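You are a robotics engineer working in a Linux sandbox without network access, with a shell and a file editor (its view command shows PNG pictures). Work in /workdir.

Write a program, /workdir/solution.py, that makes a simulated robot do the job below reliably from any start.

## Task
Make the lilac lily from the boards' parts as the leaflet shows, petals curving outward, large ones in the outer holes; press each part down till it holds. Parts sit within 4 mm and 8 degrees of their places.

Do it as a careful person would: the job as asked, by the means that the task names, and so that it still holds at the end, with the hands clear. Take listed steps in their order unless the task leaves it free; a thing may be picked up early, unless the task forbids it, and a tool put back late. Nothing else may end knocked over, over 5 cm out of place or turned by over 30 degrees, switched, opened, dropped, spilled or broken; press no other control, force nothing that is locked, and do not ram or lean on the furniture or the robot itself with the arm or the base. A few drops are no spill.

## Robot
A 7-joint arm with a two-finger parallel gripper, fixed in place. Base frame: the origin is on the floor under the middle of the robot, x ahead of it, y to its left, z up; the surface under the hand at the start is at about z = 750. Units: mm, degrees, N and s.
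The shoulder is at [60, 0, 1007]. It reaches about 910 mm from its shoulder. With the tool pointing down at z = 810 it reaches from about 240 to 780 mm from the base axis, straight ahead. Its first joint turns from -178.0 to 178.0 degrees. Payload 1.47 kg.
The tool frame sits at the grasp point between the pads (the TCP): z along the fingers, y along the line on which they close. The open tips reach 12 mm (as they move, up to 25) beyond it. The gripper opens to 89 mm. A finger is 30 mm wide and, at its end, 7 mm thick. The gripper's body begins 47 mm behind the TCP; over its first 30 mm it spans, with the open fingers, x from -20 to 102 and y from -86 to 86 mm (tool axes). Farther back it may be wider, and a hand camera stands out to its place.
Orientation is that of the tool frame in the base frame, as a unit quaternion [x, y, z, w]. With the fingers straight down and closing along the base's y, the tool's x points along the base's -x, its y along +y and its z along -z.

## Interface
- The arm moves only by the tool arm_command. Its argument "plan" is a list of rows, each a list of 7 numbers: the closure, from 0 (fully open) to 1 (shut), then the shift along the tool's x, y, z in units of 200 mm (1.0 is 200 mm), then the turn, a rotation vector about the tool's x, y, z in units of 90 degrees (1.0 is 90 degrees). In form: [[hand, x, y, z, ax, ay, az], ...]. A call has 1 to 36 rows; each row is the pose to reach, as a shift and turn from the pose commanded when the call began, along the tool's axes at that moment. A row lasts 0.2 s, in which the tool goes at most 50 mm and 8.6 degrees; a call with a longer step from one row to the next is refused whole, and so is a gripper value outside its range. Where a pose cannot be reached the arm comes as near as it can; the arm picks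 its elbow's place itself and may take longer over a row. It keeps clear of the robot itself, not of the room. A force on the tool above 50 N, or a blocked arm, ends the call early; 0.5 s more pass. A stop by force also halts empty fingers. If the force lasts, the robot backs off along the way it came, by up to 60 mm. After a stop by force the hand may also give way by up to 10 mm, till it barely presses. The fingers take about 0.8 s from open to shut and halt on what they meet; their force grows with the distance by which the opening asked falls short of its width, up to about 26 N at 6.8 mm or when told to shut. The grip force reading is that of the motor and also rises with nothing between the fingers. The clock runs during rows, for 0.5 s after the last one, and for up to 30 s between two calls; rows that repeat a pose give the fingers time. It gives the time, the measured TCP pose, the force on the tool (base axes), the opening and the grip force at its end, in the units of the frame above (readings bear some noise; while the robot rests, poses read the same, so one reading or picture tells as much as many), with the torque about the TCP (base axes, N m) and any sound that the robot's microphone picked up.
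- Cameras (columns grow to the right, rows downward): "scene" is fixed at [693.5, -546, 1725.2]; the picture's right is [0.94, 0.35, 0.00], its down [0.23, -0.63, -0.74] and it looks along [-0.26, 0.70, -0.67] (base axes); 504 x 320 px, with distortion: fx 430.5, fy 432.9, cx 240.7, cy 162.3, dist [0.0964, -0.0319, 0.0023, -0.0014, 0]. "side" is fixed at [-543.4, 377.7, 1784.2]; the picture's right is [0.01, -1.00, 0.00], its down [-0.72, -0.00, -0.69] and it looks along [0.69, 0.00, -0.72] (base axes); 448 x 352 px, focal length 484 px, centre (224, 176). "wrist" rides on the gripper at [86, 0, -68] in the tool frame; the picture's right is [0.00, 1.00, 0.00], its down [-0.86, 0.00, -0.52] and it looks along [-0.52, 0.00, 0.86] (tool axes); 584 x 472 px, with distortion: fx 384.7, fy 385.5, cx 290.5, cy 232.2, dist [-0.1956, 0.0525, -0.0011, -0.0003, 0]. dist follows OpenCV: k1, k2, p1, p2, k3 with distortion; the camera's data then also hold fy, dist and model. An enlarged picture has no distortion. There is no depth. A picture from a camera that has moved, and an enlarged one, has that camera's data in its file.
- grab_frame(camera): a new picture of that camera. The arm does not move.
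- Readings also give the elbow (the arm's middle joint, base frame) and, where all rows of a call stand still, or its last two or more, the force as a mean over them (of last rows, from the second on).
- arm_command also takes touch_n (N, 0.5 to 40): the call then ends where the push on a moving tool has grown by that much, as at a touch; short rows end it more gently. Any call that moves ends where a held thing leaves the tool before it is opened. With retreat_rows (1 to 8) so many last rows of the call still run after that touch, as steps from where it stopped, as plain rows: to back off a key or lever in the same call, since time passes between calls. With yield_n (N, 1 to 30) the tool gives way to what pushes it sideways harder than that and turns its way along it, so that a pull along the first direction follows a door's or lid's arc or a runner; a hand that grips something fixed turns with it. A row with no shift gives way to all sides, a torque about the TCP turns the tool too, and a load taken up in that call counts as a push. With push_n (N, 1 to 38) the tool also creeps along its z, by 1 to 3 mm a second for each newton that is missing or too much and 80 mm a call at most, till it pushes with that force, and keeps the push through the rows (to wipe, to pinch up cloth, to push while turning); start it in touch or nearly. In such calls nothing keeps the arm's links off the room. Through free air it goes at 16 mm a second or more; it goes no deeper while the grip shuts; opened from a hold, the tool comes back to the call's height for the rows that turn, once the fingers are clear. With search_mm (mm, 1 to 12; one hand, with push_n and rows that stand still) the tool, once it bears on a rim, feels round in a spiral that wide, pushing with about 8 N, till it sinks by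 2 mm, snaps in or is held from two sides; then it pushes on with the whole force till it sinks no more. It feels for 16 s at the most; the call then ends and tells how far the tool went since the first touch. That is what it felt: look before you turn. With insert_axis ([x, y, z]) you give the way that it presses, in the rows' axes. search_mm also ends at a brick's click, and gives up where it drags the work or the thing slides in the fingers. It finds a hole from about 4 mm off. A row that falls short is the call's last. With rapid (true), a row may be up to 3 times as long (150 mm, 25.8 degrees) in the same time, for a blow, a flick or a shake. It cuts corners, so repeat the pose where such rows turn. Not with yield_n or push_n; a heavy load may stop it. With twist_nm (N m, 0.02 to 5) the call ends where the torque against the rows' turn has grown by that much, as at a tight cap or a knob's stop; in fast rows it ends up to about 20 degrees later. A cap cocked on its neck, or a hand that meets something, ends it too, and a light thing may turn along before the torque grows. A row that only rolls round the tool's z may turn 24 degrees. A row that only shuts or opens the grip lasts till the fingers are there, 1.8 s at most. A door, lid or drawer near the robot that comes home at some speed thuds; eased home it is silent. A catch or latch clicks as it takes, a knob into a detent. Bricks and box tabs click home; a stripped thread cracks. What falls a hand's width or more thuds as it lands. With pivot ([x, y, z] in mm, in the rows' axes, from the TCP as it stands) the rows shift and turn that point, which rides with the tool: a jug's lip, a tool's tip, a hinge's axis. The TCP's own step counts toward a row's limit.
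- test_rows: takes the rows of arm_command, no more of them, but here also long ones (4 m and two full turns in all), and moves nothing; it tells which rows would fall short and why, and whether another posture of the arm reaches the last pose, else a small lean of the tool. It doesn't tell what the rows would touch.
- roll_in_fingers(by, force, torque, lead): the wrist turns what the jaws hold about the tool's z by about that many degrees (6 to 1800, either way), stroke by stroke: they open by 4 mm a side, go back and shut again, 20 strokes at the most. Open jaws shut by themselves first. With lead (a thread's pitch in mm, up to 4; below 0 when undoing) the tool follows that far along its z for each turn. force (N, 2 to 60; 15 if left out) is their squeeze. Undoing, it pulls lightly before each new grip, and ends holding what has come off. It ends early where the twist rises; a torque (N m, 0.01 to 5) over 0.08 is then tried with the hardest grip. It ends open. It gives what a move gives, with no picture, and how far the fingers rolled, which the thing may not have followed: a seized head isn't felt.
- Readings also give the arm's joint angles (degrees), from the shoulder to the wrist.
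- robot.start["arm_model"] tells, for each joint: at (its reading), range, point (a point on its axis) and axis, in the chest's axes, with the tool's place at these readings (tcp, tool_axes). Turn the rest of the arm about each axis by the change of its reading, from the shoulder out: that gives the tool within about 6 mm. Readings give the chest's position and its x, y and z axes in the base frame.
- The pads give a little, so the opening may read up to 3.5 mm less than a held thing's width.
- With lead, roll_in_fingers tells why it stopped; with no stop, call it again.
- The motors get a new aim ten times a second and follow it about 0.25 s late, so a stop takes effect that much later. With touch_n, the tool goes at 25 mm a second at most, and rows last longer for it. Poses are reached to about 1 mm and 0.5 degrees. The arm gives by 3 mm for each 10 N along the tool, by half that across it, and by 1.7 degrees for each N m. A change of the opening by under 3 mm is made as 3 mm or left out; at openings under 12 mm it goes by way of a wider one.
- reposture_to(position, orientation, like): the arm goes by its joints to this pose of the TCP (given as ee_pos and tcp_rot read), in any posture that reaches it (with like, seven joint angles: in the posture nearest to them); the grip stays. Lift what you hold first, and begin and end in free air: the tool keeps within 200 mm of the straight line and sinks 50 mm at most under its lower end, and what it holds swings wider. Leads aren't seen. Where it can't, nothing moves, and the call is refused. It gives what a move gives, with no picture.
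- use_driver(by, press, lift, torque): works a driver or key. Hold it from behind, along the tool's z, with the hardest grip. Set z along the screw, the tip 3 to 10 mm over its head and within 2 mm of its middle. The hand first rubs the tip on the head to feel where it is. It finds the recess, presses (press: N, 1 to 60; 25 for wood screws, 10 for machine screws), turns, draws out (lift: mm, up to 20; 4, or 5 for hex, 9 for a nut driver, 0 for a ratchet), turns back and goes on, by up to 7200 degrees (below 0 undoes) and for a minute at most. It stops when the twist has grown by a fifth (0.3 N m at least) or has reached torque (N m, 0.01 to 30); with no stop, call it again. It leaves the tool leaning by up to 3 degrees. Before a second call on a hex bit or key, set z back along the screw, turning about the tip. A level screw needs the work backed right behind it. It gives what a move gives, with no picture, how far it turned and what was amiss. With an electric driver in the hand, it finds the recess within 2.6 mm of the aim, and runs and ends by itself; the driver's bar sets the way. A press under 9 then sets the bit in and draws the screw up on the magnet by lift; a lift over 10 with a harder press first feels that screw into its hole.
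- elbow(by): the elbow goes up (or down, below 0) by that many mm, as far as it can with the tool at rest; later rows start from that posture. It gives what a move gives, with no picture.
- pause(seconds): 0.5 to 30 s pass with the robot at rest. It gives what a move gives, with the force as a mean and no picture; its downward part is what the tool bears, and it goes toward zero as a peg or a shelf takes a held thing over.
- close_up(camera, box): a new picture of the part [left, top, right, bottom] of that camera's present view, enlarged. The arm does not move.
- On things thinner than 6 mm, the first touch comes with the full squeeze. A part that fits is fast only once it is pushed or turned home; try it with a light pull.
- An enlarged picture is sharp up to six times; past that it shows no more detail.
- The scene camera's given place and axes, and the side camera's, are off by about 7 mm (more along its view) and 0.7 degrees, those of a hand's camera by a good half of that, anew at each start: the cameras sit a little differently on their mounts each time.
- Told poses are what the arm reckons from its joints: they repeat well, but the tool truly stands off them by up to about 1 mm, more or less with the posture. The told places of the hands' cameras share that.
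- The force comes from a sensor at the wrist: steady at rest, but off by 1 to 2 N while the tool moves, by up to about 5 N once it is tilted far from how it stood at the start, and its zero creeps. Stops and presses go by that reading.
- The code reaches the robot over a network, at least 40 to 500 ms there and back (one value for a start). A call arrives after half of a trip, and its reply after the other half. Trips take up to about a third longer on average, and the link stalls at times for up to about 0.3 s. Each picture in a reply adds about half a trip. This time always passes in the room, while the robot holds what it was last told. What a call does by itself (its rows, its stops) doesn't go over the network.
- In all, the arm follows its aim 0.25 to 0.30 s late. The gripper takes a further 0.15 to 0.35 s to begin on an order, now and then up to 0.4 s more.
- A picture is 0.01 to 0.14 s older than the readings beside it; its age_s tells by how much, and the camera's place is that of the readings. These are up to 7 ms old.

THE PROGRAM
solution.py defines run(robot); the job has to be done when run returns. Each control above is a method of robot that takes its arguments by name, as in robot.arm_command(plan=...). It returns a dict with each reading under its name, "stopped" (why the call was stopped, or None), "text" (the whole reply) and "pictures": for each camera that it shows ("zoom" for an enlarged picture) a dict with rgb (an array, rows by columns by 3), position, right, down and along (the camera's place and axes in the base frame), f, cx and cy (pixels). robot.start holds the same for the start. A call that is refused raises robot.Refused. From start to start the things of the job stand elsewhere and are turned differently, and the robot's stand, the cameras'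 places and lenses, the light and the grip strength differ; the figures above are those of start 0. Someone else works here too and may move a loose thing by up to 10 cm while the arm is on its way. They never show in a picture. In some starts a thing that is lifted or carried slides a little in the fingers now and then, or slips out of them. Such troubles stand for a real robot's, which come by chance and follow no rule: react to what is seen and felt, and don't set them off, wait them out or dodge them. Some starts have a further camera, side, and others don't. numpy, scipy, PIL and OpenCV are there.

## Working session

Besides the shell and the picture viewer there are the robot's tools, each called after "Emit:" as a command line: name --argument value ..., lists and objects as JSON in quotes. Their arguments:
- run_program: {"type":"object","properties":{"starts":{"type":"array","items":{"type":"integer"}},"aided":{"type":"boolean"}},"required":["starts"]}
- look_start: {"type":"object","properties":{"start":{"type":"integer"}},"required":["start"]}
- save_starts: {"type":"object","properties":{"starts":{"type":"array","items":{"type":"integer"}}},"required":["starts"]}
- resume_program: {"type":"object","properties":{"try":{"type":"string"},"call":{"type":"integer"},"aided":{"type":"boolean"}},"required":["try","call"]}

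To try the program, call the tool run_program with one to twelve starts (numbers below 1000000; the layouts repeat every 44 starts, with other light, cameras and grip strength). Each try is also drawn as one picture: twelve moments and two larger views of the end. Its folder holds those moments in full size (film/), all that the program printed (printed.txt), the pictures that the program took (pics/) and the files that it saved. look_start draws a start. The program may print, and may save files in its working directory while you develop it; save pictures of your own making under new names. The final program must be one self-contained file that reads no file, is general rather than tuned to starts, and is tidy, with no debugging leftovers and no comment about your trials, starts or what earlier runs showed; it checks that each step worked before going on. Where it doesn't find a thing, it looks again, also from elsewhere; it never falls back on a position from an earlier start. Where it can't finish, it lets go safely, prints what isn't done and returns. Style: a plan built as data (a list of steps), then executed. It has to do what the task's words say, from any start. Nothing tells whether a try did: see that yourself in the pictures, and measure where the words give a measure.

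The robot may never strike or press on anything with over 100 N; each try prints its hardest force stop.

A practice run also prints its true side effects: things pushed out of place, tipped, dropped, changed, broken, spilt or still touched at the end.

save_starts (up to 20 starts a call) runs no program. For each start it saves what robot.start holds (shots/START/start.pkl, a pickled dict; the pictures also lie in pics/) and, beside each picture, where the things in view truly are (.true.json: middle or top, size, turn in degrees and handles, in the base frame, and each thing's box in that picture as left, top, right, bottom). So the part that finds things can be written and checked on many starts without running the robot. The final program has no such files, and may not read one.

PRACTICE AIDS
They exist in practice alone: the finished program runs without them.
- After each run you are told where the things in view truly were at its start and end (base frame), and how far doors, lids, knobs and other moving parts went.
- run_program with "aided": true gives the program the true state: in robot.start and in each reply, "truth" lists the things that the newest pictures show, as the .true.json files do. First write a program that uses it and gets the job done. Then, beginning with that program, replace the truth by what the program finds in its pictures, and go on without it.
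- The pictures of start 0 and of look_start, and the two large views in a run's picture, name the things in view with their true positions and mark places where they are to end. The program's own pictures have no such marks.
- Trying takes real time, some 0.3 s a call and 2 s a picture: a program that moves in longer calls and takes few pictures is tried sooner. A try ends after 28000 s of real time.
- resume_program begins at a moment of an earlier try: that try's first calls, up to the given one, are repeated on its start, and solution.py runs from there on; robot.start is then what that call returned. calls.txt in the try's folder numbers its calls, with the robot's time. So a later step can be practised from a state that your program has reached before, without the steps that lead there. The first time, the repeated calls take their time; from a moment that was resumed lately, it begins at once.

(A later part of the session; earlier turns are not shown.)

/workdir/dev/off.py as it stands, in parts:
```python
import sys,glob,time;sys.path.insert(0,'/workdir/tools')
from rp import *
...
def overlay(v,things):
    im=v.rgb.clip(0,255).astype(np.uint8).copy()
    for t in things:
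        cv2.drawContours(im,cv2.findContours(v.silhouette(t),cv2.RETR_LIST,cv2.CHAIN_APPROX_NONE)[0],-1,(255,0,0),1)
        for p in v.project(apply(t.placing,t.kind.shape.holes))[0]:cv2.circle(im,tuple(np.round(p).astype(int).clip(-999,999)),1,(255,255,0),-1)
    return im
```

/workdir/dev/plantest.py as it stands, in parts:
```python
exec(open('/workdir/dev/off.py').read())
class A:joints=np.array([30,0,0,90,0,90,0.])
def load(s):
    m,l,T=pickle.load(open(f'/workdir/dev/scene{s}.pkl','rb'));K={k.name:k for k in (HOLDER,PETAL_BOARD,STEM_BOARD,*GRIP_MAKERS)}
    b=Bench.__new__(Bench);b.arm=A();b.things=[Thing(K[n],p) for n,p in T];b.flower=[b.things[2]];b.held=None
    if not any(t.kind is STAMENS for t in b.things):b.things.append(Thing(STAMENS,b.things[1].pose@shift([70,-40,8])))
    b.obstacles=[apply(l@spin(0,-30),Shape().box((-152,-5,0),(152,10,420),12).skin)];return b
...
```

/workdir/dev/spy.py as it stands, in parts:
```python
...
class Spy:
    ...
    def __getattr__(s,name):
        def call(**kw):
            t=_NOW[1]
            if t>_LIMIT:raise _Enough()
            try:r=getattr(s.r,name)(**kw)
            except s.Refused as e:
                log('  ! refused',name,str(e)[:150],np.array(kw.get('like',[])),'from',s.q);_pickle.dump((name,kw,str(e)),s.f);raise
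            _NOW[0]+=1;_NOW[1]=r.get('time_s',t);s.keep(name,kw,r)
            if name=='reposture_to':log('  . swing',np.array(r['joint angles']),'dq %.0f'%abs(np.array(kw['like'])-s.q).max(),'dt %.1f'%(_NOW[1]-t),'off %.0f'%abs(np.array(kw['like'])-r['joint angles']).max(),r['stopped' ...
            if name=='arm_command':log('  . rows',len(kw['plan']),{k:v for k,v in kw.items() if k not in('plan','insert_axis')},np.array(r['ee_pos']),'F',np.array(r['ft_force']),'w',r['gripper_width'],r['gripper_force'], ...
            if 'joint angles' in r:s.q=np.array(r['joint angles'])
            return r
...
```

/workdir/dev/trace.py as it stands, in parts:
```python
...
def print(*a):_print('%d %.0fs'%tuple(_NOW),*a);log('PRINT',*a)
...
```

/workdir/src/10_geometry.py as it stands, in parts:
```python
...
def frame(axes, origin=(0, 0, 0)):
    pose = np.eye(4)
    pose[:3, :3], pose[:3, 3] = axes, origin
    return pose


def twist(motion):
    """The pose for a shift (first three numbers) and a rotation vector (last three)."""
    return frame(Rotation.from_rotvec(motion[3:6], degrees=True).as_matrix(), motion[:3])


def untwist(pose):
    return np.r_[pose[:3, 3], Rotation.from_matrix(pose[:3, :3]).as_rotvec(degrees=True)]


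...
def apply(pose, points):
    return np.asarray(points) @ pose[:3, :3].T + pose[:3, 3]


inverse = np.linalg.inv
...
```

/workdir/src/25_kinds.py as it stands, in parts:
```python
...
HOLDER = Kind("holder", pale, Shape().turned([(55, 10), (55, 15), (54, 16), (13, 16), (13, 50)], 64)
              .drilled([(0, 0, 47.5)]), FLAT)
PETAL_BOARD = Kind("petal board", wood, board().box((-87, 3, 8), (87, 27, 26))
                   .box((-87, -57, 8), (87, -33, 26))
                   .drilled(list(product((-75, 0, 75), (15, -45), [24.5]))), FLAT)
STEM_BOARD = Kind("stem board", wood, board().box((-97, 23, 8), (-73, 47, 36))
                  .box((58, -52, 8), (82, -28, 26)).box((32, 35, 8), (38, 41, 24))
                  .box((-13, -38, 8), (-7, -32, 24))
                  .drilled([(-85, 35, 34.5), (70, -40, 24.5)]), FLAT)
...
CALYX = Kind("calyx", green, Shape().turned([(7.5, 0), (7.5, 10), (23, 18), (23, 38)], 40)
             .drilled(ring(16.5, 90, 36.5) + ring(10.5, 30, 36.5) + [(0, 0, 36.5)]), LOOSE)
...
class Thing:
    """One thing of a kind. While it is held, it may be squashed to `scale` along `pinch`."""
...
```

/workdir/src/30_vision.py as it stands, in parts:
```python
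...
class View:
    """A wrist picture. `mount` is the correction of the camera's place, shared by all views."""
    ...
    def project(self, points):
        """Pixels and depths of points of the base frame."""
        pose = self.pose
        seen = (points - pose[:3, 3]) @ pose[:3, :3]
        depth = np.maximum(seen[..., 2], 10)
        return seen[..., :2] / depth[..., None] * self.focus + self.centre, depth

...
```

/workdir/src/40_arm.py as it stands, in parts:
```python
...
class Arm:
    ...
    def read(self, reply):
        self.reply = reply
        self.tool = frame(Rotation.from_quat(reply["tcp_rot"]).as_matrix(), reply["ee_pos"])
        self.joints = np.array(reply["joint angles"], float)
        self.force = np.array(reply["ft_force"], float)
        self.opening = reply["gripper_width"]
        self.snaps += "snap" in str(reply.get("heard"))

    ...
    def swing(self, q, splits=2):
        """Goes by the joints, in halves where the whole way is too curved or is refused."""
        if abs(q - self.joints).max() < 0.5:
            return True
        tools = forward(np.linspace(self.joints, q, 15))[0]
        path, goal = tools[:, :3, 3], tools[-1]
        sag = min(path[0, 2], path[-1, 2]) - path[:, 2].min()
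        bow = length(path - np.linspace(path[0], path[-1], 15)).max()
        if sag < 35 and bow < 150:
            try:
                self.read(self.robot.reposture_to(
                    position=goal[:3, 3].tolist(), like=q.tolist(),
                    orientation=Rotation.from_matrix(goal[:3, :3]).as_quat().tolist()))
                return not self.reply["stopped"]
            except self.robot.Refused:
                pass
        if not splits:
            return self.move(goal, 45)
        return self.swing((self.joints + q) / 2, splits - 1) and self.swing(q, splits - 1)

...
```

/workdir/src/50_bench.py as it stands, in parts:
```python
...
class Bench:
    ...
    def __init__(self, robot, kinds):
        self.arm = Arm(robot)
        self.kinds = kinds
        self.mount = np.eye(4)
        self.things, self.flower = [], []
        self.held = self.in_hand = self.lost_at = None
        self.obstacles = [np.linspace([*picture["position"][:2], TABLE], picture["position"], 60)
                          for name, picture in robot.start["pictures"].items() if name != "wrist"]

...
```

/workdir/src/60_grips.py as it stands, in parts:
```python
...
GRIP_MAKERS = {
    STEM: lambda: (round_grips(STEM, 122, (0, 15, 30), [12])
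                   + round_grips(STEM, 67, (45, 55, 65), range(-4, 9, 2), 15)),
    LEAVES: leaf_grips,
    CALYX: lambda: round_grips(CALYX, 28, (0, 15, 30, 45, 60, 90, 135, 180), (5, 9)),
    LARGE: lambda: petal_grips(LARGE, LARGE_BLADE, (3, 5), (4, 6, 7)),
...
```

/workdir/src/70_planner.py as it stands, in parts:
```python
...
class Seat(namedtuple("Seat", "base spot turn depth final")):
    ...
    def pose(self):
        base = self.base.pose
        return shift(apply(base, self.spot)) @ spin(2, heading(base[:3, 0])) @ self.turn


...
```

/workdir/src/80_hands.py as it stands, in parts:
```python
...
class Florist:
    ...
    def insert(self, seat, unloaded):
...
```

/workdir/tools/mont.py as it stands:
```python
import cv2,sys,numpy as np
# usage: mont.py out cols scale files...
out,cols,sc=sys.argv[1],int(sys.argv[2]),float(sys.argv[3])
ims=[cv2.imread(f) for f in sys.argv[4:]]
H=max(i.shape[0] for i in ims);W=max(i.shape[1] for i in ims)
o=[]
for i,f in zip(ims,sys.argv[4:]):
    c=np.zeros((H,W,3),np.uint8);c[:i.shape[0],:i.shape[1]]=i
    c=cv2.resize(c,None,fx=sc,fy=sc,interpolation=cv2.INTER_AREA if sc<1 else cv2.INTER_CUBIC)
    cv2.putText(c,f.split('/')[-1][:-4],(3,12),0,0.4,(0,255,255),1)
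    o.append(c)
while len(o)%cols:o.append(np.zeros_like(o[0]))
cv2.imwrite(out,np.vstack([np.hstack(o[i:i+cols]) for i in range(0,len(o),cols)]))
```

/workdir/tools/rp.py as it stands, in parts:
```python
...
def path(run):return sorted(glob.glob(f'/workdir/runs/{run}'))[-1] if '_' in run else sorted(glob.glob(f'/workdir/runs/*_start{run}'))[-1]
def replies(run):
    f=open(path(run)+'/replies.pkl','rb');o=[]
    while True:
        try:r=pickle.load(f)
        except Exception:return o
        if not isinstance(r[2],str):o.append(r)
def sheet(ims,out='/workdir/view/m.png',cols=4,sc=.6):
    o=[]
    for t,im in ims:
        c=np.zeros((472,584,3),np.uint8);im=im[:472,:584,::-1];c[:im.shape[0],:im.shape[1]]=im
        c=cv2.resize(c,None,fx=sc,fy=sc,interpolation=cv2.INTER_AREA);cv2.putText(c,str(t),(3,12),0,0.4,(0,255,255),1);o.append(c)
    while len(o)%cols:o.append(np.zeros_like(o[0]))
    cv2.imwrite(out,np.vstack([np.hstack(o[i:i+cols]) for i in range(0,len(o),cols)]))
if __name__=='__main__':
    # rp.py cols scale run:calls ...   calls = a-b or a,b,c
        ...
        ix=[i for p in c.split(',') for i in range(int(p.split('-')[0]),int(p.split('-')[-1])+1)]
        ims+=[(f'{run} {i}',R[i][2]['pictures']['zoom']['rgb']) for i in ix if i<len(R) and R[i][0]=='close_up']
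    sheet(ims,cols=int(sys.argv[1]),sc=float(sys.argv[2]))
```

```bash
cd /workdir && cat > tools/ov.py <<'E'
# ov.py cols scale run:calls ...  -> pictures with the model outlines as believed just after each
exec(open('/workdir/dev/off.py').read())
K={k.name:k for k in (HOLDER,PETAL_BOARD,STEM_BOARD,*GRIP_MAKERS)}
def states(run):
    f=open(path(run)+'/states.pkl','rb');o=[]
    while True:
        try:o.append(pickle.load(f))
        except Exception:return o
def things(st):
    o=[]
    for n,p,pi,sc in st[2]:t=Thing(K[n],p);t.pinch,t.scale=pi,sc;o.append(t)
    return o
def opening_at(R,i):return next(R[j][2]['gripper_width'] for j in range(i,-1,-1) if 'gripper_width' in R[j][2])
if __name__=='__main__':
  ims=[]
  for a in sys.argv[3:]:
    run,c=a.split(':');R=replies(run);S=states(run)
    for i in [i for p in c.split(',') for i in range(int(p.split('-')[0]),int(p.split('-')[-1])+1)]:
        if i<len(R) and R[i][0]=='close_up':
            st=[s for s in S if s[0]==i][-1:] or [s for s in S if s[0]>i][:1] or S[-1:];st=st[0]
            ims.append((f'{run} {i}',overlay(View(R[i][2]['pictures']['zoom'],opening_at(R,i),st[1]),things(st))))
  sheet(ims,cols=int(sys.argv[1]),sc=float(sys.argv[2]))
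E
python tools/ov.py 4 0.65 10:88-105,115,119,131-142,153-157; python - <<'E'
import sys;sys.path.insert(0,'/workdir/tools')
from rp import *
R=replies('018_start10')
for i in range(86,160):
    r=R[i][2];print(i,R[i][0][:5],r.get('gripper_width'),r.get('gripper_force'),r.get('heard',''),[(t['centre'],t['yaw'],t['tilt']) for t in r.get('truth') or [] if 'large' in t['name'] and (t['centre'][2]>768)]) if R[i][0]!='reposture_to' else 0
E
```

```text
86 close None None  [([348.0, 269.0, 770.0], 10.0, 41)]
88 close None None  [([348.0, 269.0, 770.0], 10.0, 41)]
89 arm_c 50.9 0.0  [([348.0, 269.0, 770.0], 10.0, 41)]
90 arm_c 50.9 0.0  [([348.0, 269.0, 770.0], 10.0, 41)]
91 arm_c 50.9 0.0  [([348.0, 269.0, 770.0], 10.0, 41)]
92 arm_c 20.0 27.3  []
93 arm_c 4.5 26.0 thud [([330.0, 265.0, 827.0], 2.0, 58)]
94 close None None  [([330.0, 265.0, 827.0], 2.0, 58)]
96 arm_c 4.5 25.8  [([549.0, 26.0, 976.0], -11.0, 24)]
97 close None None  [([549.0, 26.0, 975.0], -11.0, 24)]
98 arm_c 4.5 25.9  [([555.0, 23.0, 979.0], -17.0, 11)]
99 close None None  [([555.0, 23.0, 979.0], -17.0, 11)]
100 arm_c 4.5 25.7  [([554.0, 21.0, 980.0], -21.0, 9)]
101 close None None  [([554.0, 22.0, 980.0], -21.0, 9)]
102 arm_c 4.5 26.0  [([554.0, 21.0, 995.0], -21.0, 9)]
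104 arm_c 4.5 25.5  [([547.0, 18.0, 978.0], -29.0, 7)]
105 close None None  [([547.0, 18.0, 978.0], -29.0, 8)]
106 arm_c 4.5 25.6  [([549.0, 19.0, 973.0], -27.0, 4)]
107 arm_c 4.5 26.4  [([549.0, 19.0, 961.0], -27.0, 5)]
108 arm_c 4.5 26.6  [([549.0, 19.0, 959.0], -27.0, 4)]
109 arm_c 4.8 25.9  [([550.0, 19.0, 957.0], -27.0, 2)]
110 arm_c 6.1 27.3  [([552.0, 18.0, 954.0], -27.0, 3)]
111 arm_c 5.1 26.0  [([551.0, 16.0, 957.0], -28.0, 0)]
112 arm_c 44.8 0.1 thud [([609.0, -19.0, 780.0], -105.0, 114)]
113 arm_c 44.8 0.1  [([609.0, -19.0, 780.0], -105.0, 114)]
114 arm_c 88.8 0.1  [([609.0, -19.0, 780.0], -105.0, 114)]
115 close None None  [([609.0, -19.0, 780.0], -105.0, 114)]
119 close None None  [([609.0, -19.0, 780.0], -105.0, 114)]
121 close None None  [([609.0, -19.0, 780.0], -105.0, 114)]
123 close None None  [([609.0, -19.0, 780.0], -105.0, 114)]
125 close None None  [([609.0, -19.0, 780.0], -105.0, 114)]
127 close None None  [([609.0, -19.0, 780.0], -105.0, 114)]
128 arm_c 88.8 0.0  [([609.0, -19.0, 780.0], -105.0, 114)]
131 close None None  [([609.0, -19.0, 780.0], -105.0, 114)]
132 arm_c 35.5 0.1  [([609.0, -19.0, 780.0], -105.0, 114)]
133 arm_c 35.5 0.0  [([609.0, -19.0, 780.0], -105.0, 114)]
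134 arm_c 35.5 0.1  [([609.0, -19.0, 780.0], -105.0, 114)]
135 arm_c 10.4 3.6  [([609.0, -19.0, 780.0], -105.0, 114)]
136 arm_c 8.8 11.8  [([609.0, -19.0, 780.0], -105.0, 114)]
137 arm_c 7.2 3.9  [([486.0, 373.0, 826.0], -155.0, 76), ([609.0, -19.0, 780.0], -105.0, 114)]
138 close None None  [([486.0, 373.0, 826.0], -155.0, 76), ([609.0, -19.0, 780.0], -105.0, 114)]
141 arm_c 7.7 4.3  [([478.0, -29.0, 983.0], 94.0, 1), ([609.0, -19.0, 780.0], -105.0, 114)]
142 close None None  [([478.0, -29.0, 982.0], 94.0, 1), ([609.0, -19.0, 780.0], -105.0, 114)]
143 arm_c 7.7 4.3  [([477.0, -32.0, 975.0], 94.0, 2), ([609.0, -19.0, 780.0], -105.0, 114)]
144 arm_c 7.7 4.7  [([477.0, -32.0, 967.0], 94.0, 2), ([610.0, -19.0, 780.0], -105.0, 114)]
145 arm_c 7.7 4.6  [([476.0, -32.0, 952.0], 95.0, 2), ([610.0, -19.0, 780.0], -105.0, 114)]
146 arm_c 7.7 4.8  [([476.0, -32.0, 953.0], 96.0, 2), ([610.0, -19.0, 780.0], -105.0, 114)]
147 arm_c 8.0 6.0  [([475.0, -34.0, 950.0], 98.0, 5), ([610.0, -19.0, 780.0], -105.0, 114)]
148 arm_c 8.0 6.6  [([471.0, -33.0, 947.0], 97.0, 12), ([610.0, -19.0, 780.0], -105.0, 114)]
149 arm_c 8.3 6.7  [([469.0, -31.0, 948.0], 97.0, 12), ([611.0, -19.0, 780.0], -105.0, 113)]
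150 arm_c 22.1 1.7  [([474.0, -28.0, 954.0], 91.0, 7), ([611.0, -20.0, 780.0], -106.0, 114)]
151 arm_c 21.6 0.1  [([506.0, -60.0, 956.0], 170.0, 2), ([613.0, -21.0, 780.0], -109.0, 116)]
152 arm_c 88.8 0.2  [([506.0, -60.0, 956.0], 170.0, 2), ([613.0, -21.0, 780.0], -109.0, 116)]
153 close None None  [([506.0, -60.0, 956.0], 170.0, 2), ([613.0, -21.0, 780.0], -109.0, 116)]
155 close None None  [([506.0, -60.0, 956.0], 170.0, 2), ([613.0, -21.0, 780.0], -109.0, 116)]
157 close None None  [([506.0, -60.0, 956.0], 170.0, 2), ([613.0, -21.0, 780.0], -109.0, 116)]
159 close None None  [([506.0, -60.0, 956.0], 170.0, 2), ([613.0, -21.0, 780.0], -109.0, 116)]
```

View /workdir/view/m.png

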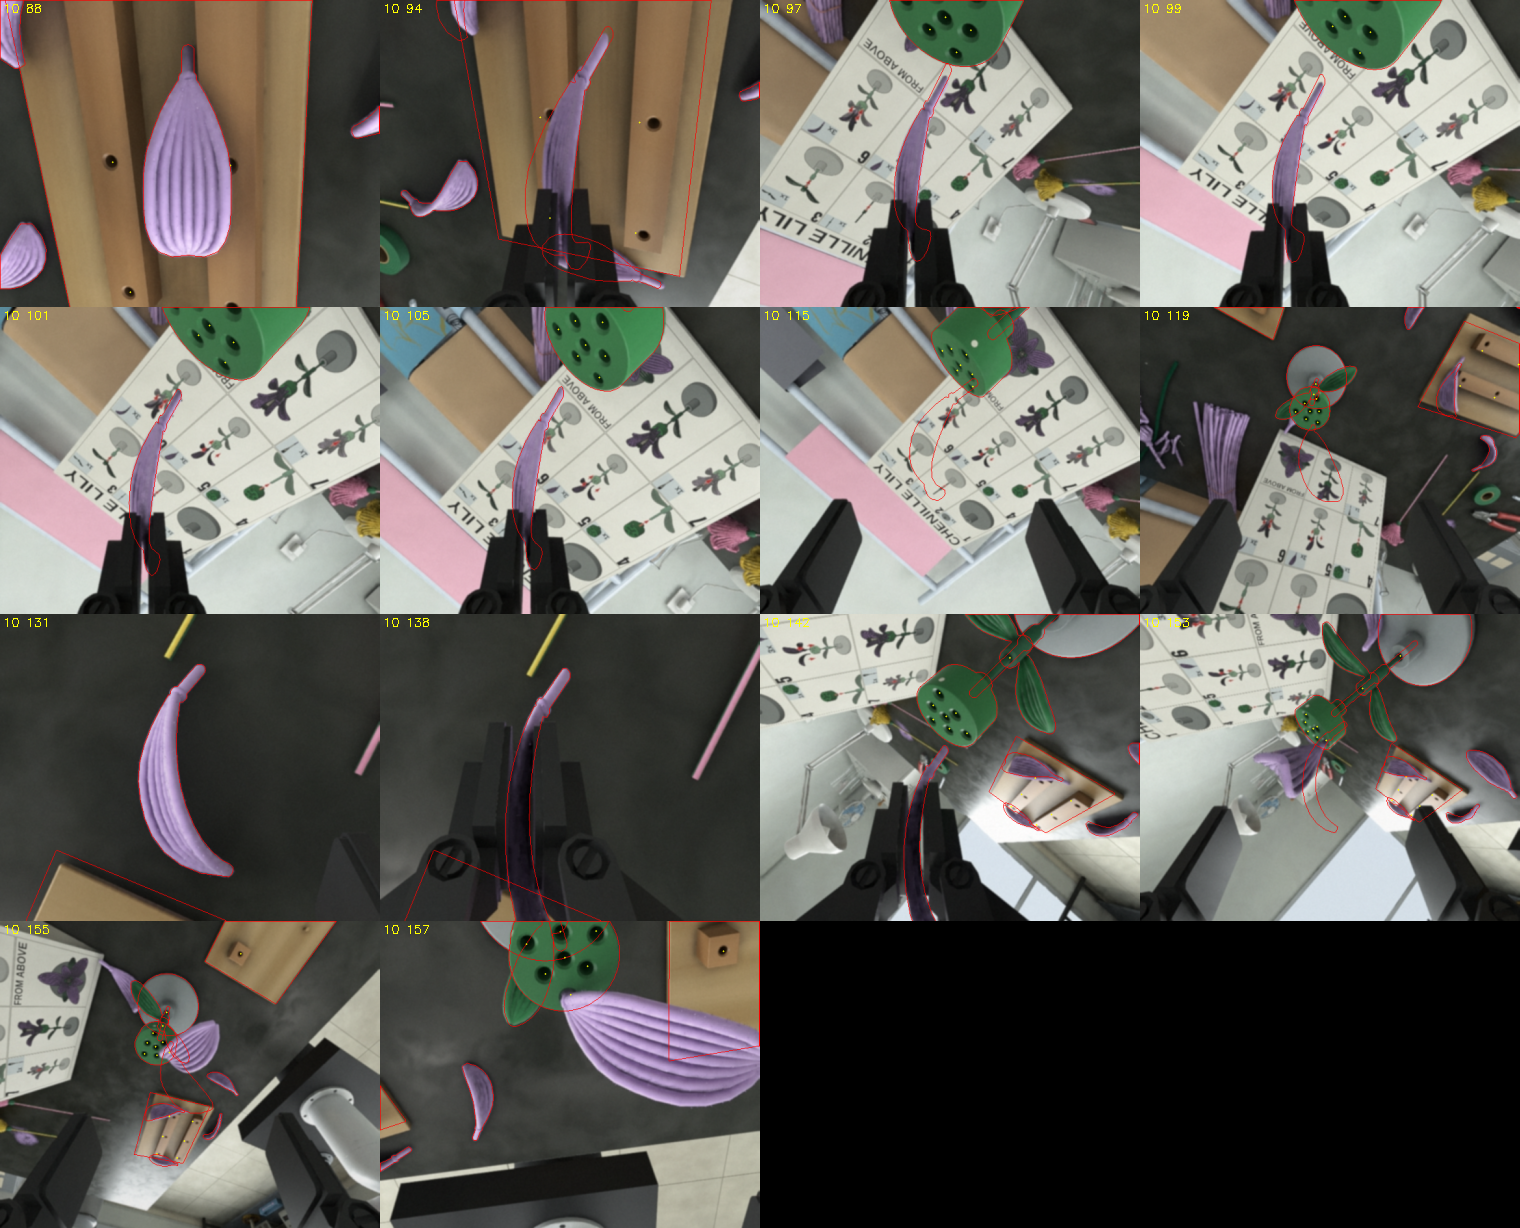

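```bash
cd /workdir && cat > /tmp/t.py <<'E'
exec(open('/workdir/dev/off.py').read())
E={}
for run in ('018_start0','018_start10','018_start23'):
    R=replies(run);aim=None
    for n,k,r in R:
        if 'ee_pos' not in r or n=='start':continue
        tool=frame(Rotation.from_quat(r['tcp_rot']).as_matrix(),r['ee_pos'])
        if n=='reposture_to':aim=frame(Rotation.from_quat(k['orientation']).as_matrix(),k['position']);key='swing'
        elif r['stopped'] or 'push_n' in k or 'out of reach' in r['text']:aim=None
        elif aim is not None:
            m=np.array(k['plan'][-1][1:])*[200,200,200,90,90,90];aim=aim@twist(m);key='still' if not m.any() else 'touch' if 'touch_n' in k else 'move'
        if aim is not None:E.setdefault(key,[]).append(np.r_[(tool-aim)[:3,3],untwist(tool@inverse(aim))[3:]])
np.set_printoptions(precision=2)
for k,e in E.items():print(k,len(e),np.mean(e,0),np.std(e,0))
E
OMP_NUM_THREADS=1 python /tmp/t.py; grep -E 'fit|lower|choose|touch_n' runs/018_start23/log.txt | tail -22 | cut -c1-200; ls start0/pics runs/003_start0/pics runs/005_start24/pics 2>/dev/null | head -40
```

```text
swing 80 [ 0.04 -0.05  0.06  0.01 -0.04  0.01] [0.39 0.45 0.34 0.14 0.13 0.14]
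still 25 [ 0.04 -0.1   0.08  0.01  0.04  0.  ] [0.29 0.28 0.31 0.14 0.13 0.14]
move 84 [-0.09  0.02 -0.08  0.02 -0.05 -0.  ] [0.28 0.36 0.37 0.12 0.15 0.16]
touch 16 [0.06 0.06 0.12 0.05 0.03 0.  ] [0.41 0.34 0.51 0.12 0.17 0.18]
  32   55.9   . rows 8 {'touch_n': 3} [ 430.2 -144.5  932.4] F [-0.2  0.5  0.7] w 6.10 27.10  stopped in row 8: the force on the tool changed by as much a 
  32   55.9 < lower False h 24.7 
  34   61.0   . rows 1 {'touch_n': 5} [ 431.1 -143.9  907.5] F [-0.1  0.   0. ] w 6.10 27.40   
  34   61.0 < lower True h -0.2 
  42   71.5     fit inspect 0.93 [-0.3  0.2  0.   0.  -0.   0.2] sc 1.00 holder@[ 428.2 -142.8  749.9] err[-0.8  0.2 -0.1] tilt 0/0 yaw 1/35
  42   71.5     fit inspect 0.79 [-0.1 -0.5  4.3 -0.1 -0.6  3.8] sc 1.00 stem@[ 428.7 -142.9  770.5] err[-0.6  0.1  0.5] tilt 0/0 yaw -86/-81
  42   71.5 < choose_pick leaf pair@[ 464.6 -490.2  757.8] err[-0.3  1.1  0.3] tilt 78/77 yaw -9/-9 cost 78/29 up [-0.  97.9 20.3] hold [29.4 21.2 20.2] z [  7.9 -97.2 -21.9] w 7.5 open 22 tilt 4 
  44   73.9     fit pick_up 0.89 [ 0.1 -0.3  0.5 -0.9  0.6 -0.2] sc 1.00 leaf pair@[ 464.7 -490.5  758. ] err[-0.2  0.8  0.7] tilt 77/77 yaw -10/-9
  47   79.9   . rows 11 {'touch_n': 5} [ 491.9 -510.3  782.7] F [-0.1 -0.2  0. ] w 22.80 0.10   
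  50   84.0     fit check_hold 0.61 [ 4.2  3.5 -4.2  3.3 -4.2 -5.1] sc 0.82 leaf pair@[ 470.6 -487.5  815. ] err[ 2.4  0.9 -4.8] tilt 80/83 yaw -15/-16
  50   84.0     fit check_hold 0.15 [ -3.2   0.2  -2.6   5.8 -17.6   3.2] sc 0.95 leaf pair@[ 458.9 -489.4  829.8] err[-6.8 -1.5  7.7] tilt 91/83 yaw -3/-16
  50   84.0     fit check_hold 0.45 [ 4.7  1.9 -3.8 10.   7.5 -3.2] sc 0.85 leaf pair@[ 475.5 -491.7  805.7] err[  7.3  -3.2 -13.8] tilt 78/83 yaw -14/-16
  50   84.0     fit check_hold 0.05 [-2.7 -0.9 -2.5  0.2 -3.5  1.8] sc 0.99 leaf pair@[ 462.2 -492.2  843.5] err[-3.5 -4.3 20.7] tilt 94/83 yaw -0/-16
  50   84.0     fit check_hold 0.44 [ 2.4  1.6 -6.8 16.4 16.9  2.5] sc 0.87 leaf pair@[ 481.9 -497.   793.9] err[ 13.8  -8.4 -25.2] tilt 76/83 yaw -10/-16
  56   96.7     fit check_hold 0.79 [-1.7  2.4  0.4  1.5  0.8 -1.8] sc 0.68 leaf pair@[ 427.  -139.4  921. ] err[ 0.2 -1.7 -0.8] tilt 2/4 yaw 2/1
  56   96.7     fit line_up 0.88 [-0.   0.1 -0.1 -0.   0.  -0. ] sc 1.00 stem@[ 428.7 -142.8  770.4] err[-0.6  0.2  0.4] tilt 0/0 yaw -86/-81
  58   99.9   . rows 8 {'touch_n': 3} [ 454.7 -118.8  924.1] F [ 0.3 -0.7  1.1] w 6.50 9.00   
  58   99.9 < lower True h 58.4 
  59  101.3   . rows 20 {'touch_n': 5} [ 455.6 -118.7  919.7] F [ 0.5 -1.   3. ] w 6.80 9.10  stopped in row 4: the force on the tool changed by as much a 
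  59  101.3 < lower False h 54.0 
  68  115.2     fit inspect 0.79 [ 0.2  0.7 -0.  -0.   0.   0.2] sc 1.00 stem@[ 428.9 -142.1  770.4] err[-0.4  0.9  0.4] tilt 0/0 yaw -86/-80
  68  115.2     fit inspect 0.04 [  3.2   5.7 -19.5   7.  -23.2  15.1] sc 1.00 leaf pair@[ 436.4 -134.8  882.6] err[ 3.4  6.  36.9] tilt 22/0 yaw 20/28
runs/003_start0/pics:
000_scene.json
000_scene.png
000_side.json
000_side.png
000_wrist.json
000_wrist.png
001_zoom.json
001_zoom.png
002_zoom.json
002_zoom.png
003_zoom.json
003_zoom.png
004_zoom.json
004_zoom.png
005_zoom.json
005_zoom.png
006_zoom.json
006_zoom.png
007_zoom.json
007_zoom.png

runs/005_start24/pics:
000_scene.json
000_scene.png
000_side.json
000_side.png
000_wrist.json
000_wrist.png
003_wrist.json
003_wrist.png
004_zoom.json
004_zoom.png
005_zoom.json
005_zoom.png
006_zoom.json
006_zoom.png
008_zoom.json
008_zoom.png
009_zoom.json
```

```bash
cd /workdir && python tools/mont.py view/a.png 4 0.66 runs/003_start0/pics/00[1-7]_zoom.png runs/004_start24/pics/*zoom.png | head; ls runs/004_start24/pics/*zoom.png | wc -l
```

```text
17
```

View /workdir/view/a.png

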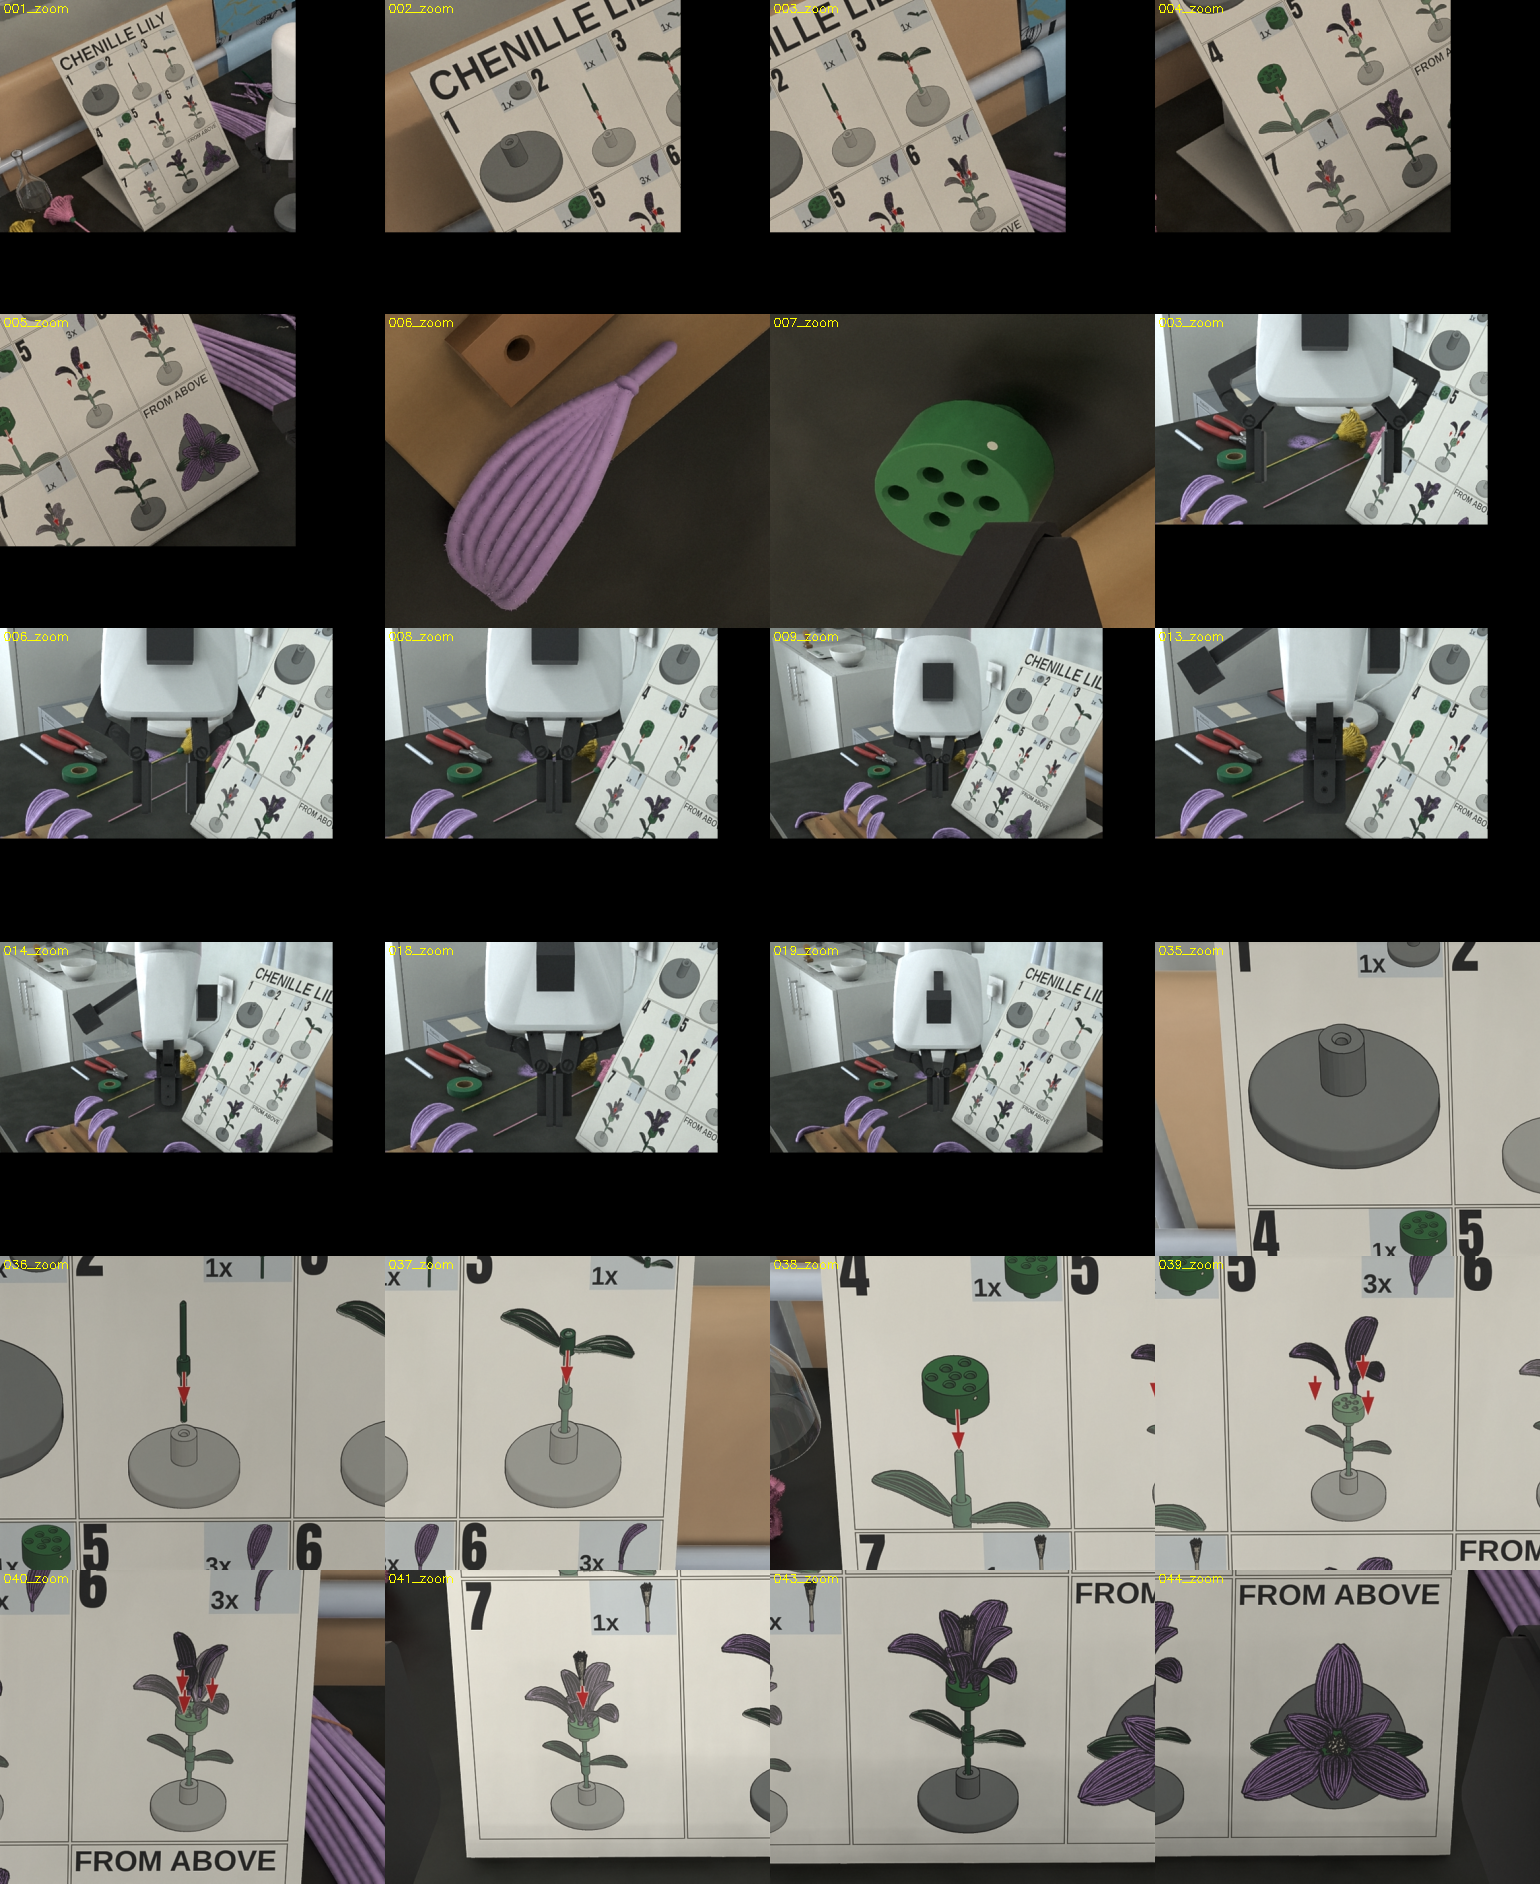

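```bash
cd /workdir && cat > /tmp/t.py <<'E'
import sys;__name__='x'
exec(open('/workdir/tools/ov.py').read())
run='018_start10';R=replies(run);S=states(run);st=[s for s in S if s[0]==86][-1];c=[t for t in things(st) if t.kind is CALYX][0]
rows=[]
for i in range(84,164):
    if R[i][0]=='close_up':
        v=View(R[i][2]['pictures']['zoom'],88,st[1]);a=np.radians(np.arange(0,360,.5));z=np.arange(38,22,-.3)
        P=np.stack([23*np.cos(a)+0*z[:,None],23*np.sin(a)+0*z[:,None],z[:,None]+0*a],-1);W=apply(c.pose,P)
        im=cv2.remap(v.rgb,v.project(W)[0].astype(np.float32),None,cv2.INTER_LINEAR)
        vis=((P*[1,1,0])@c.pose[:3,:3].T*(v.pose[:3,3]-W)).sum(-1)>0;rows.append(im*vis[...,None])
cv2.imwrite('/workdir/view/a.png',np.vstack(rows)[...,::-1])
E
OMP_NUM_THREADS=1 python /tmp/t.py
```

```text
[ WARN:0@0.353] global loadsave.cpp:1063 imwrite_ Unsupported depth image for selected encoder is fallbacked to CV_8U.
```

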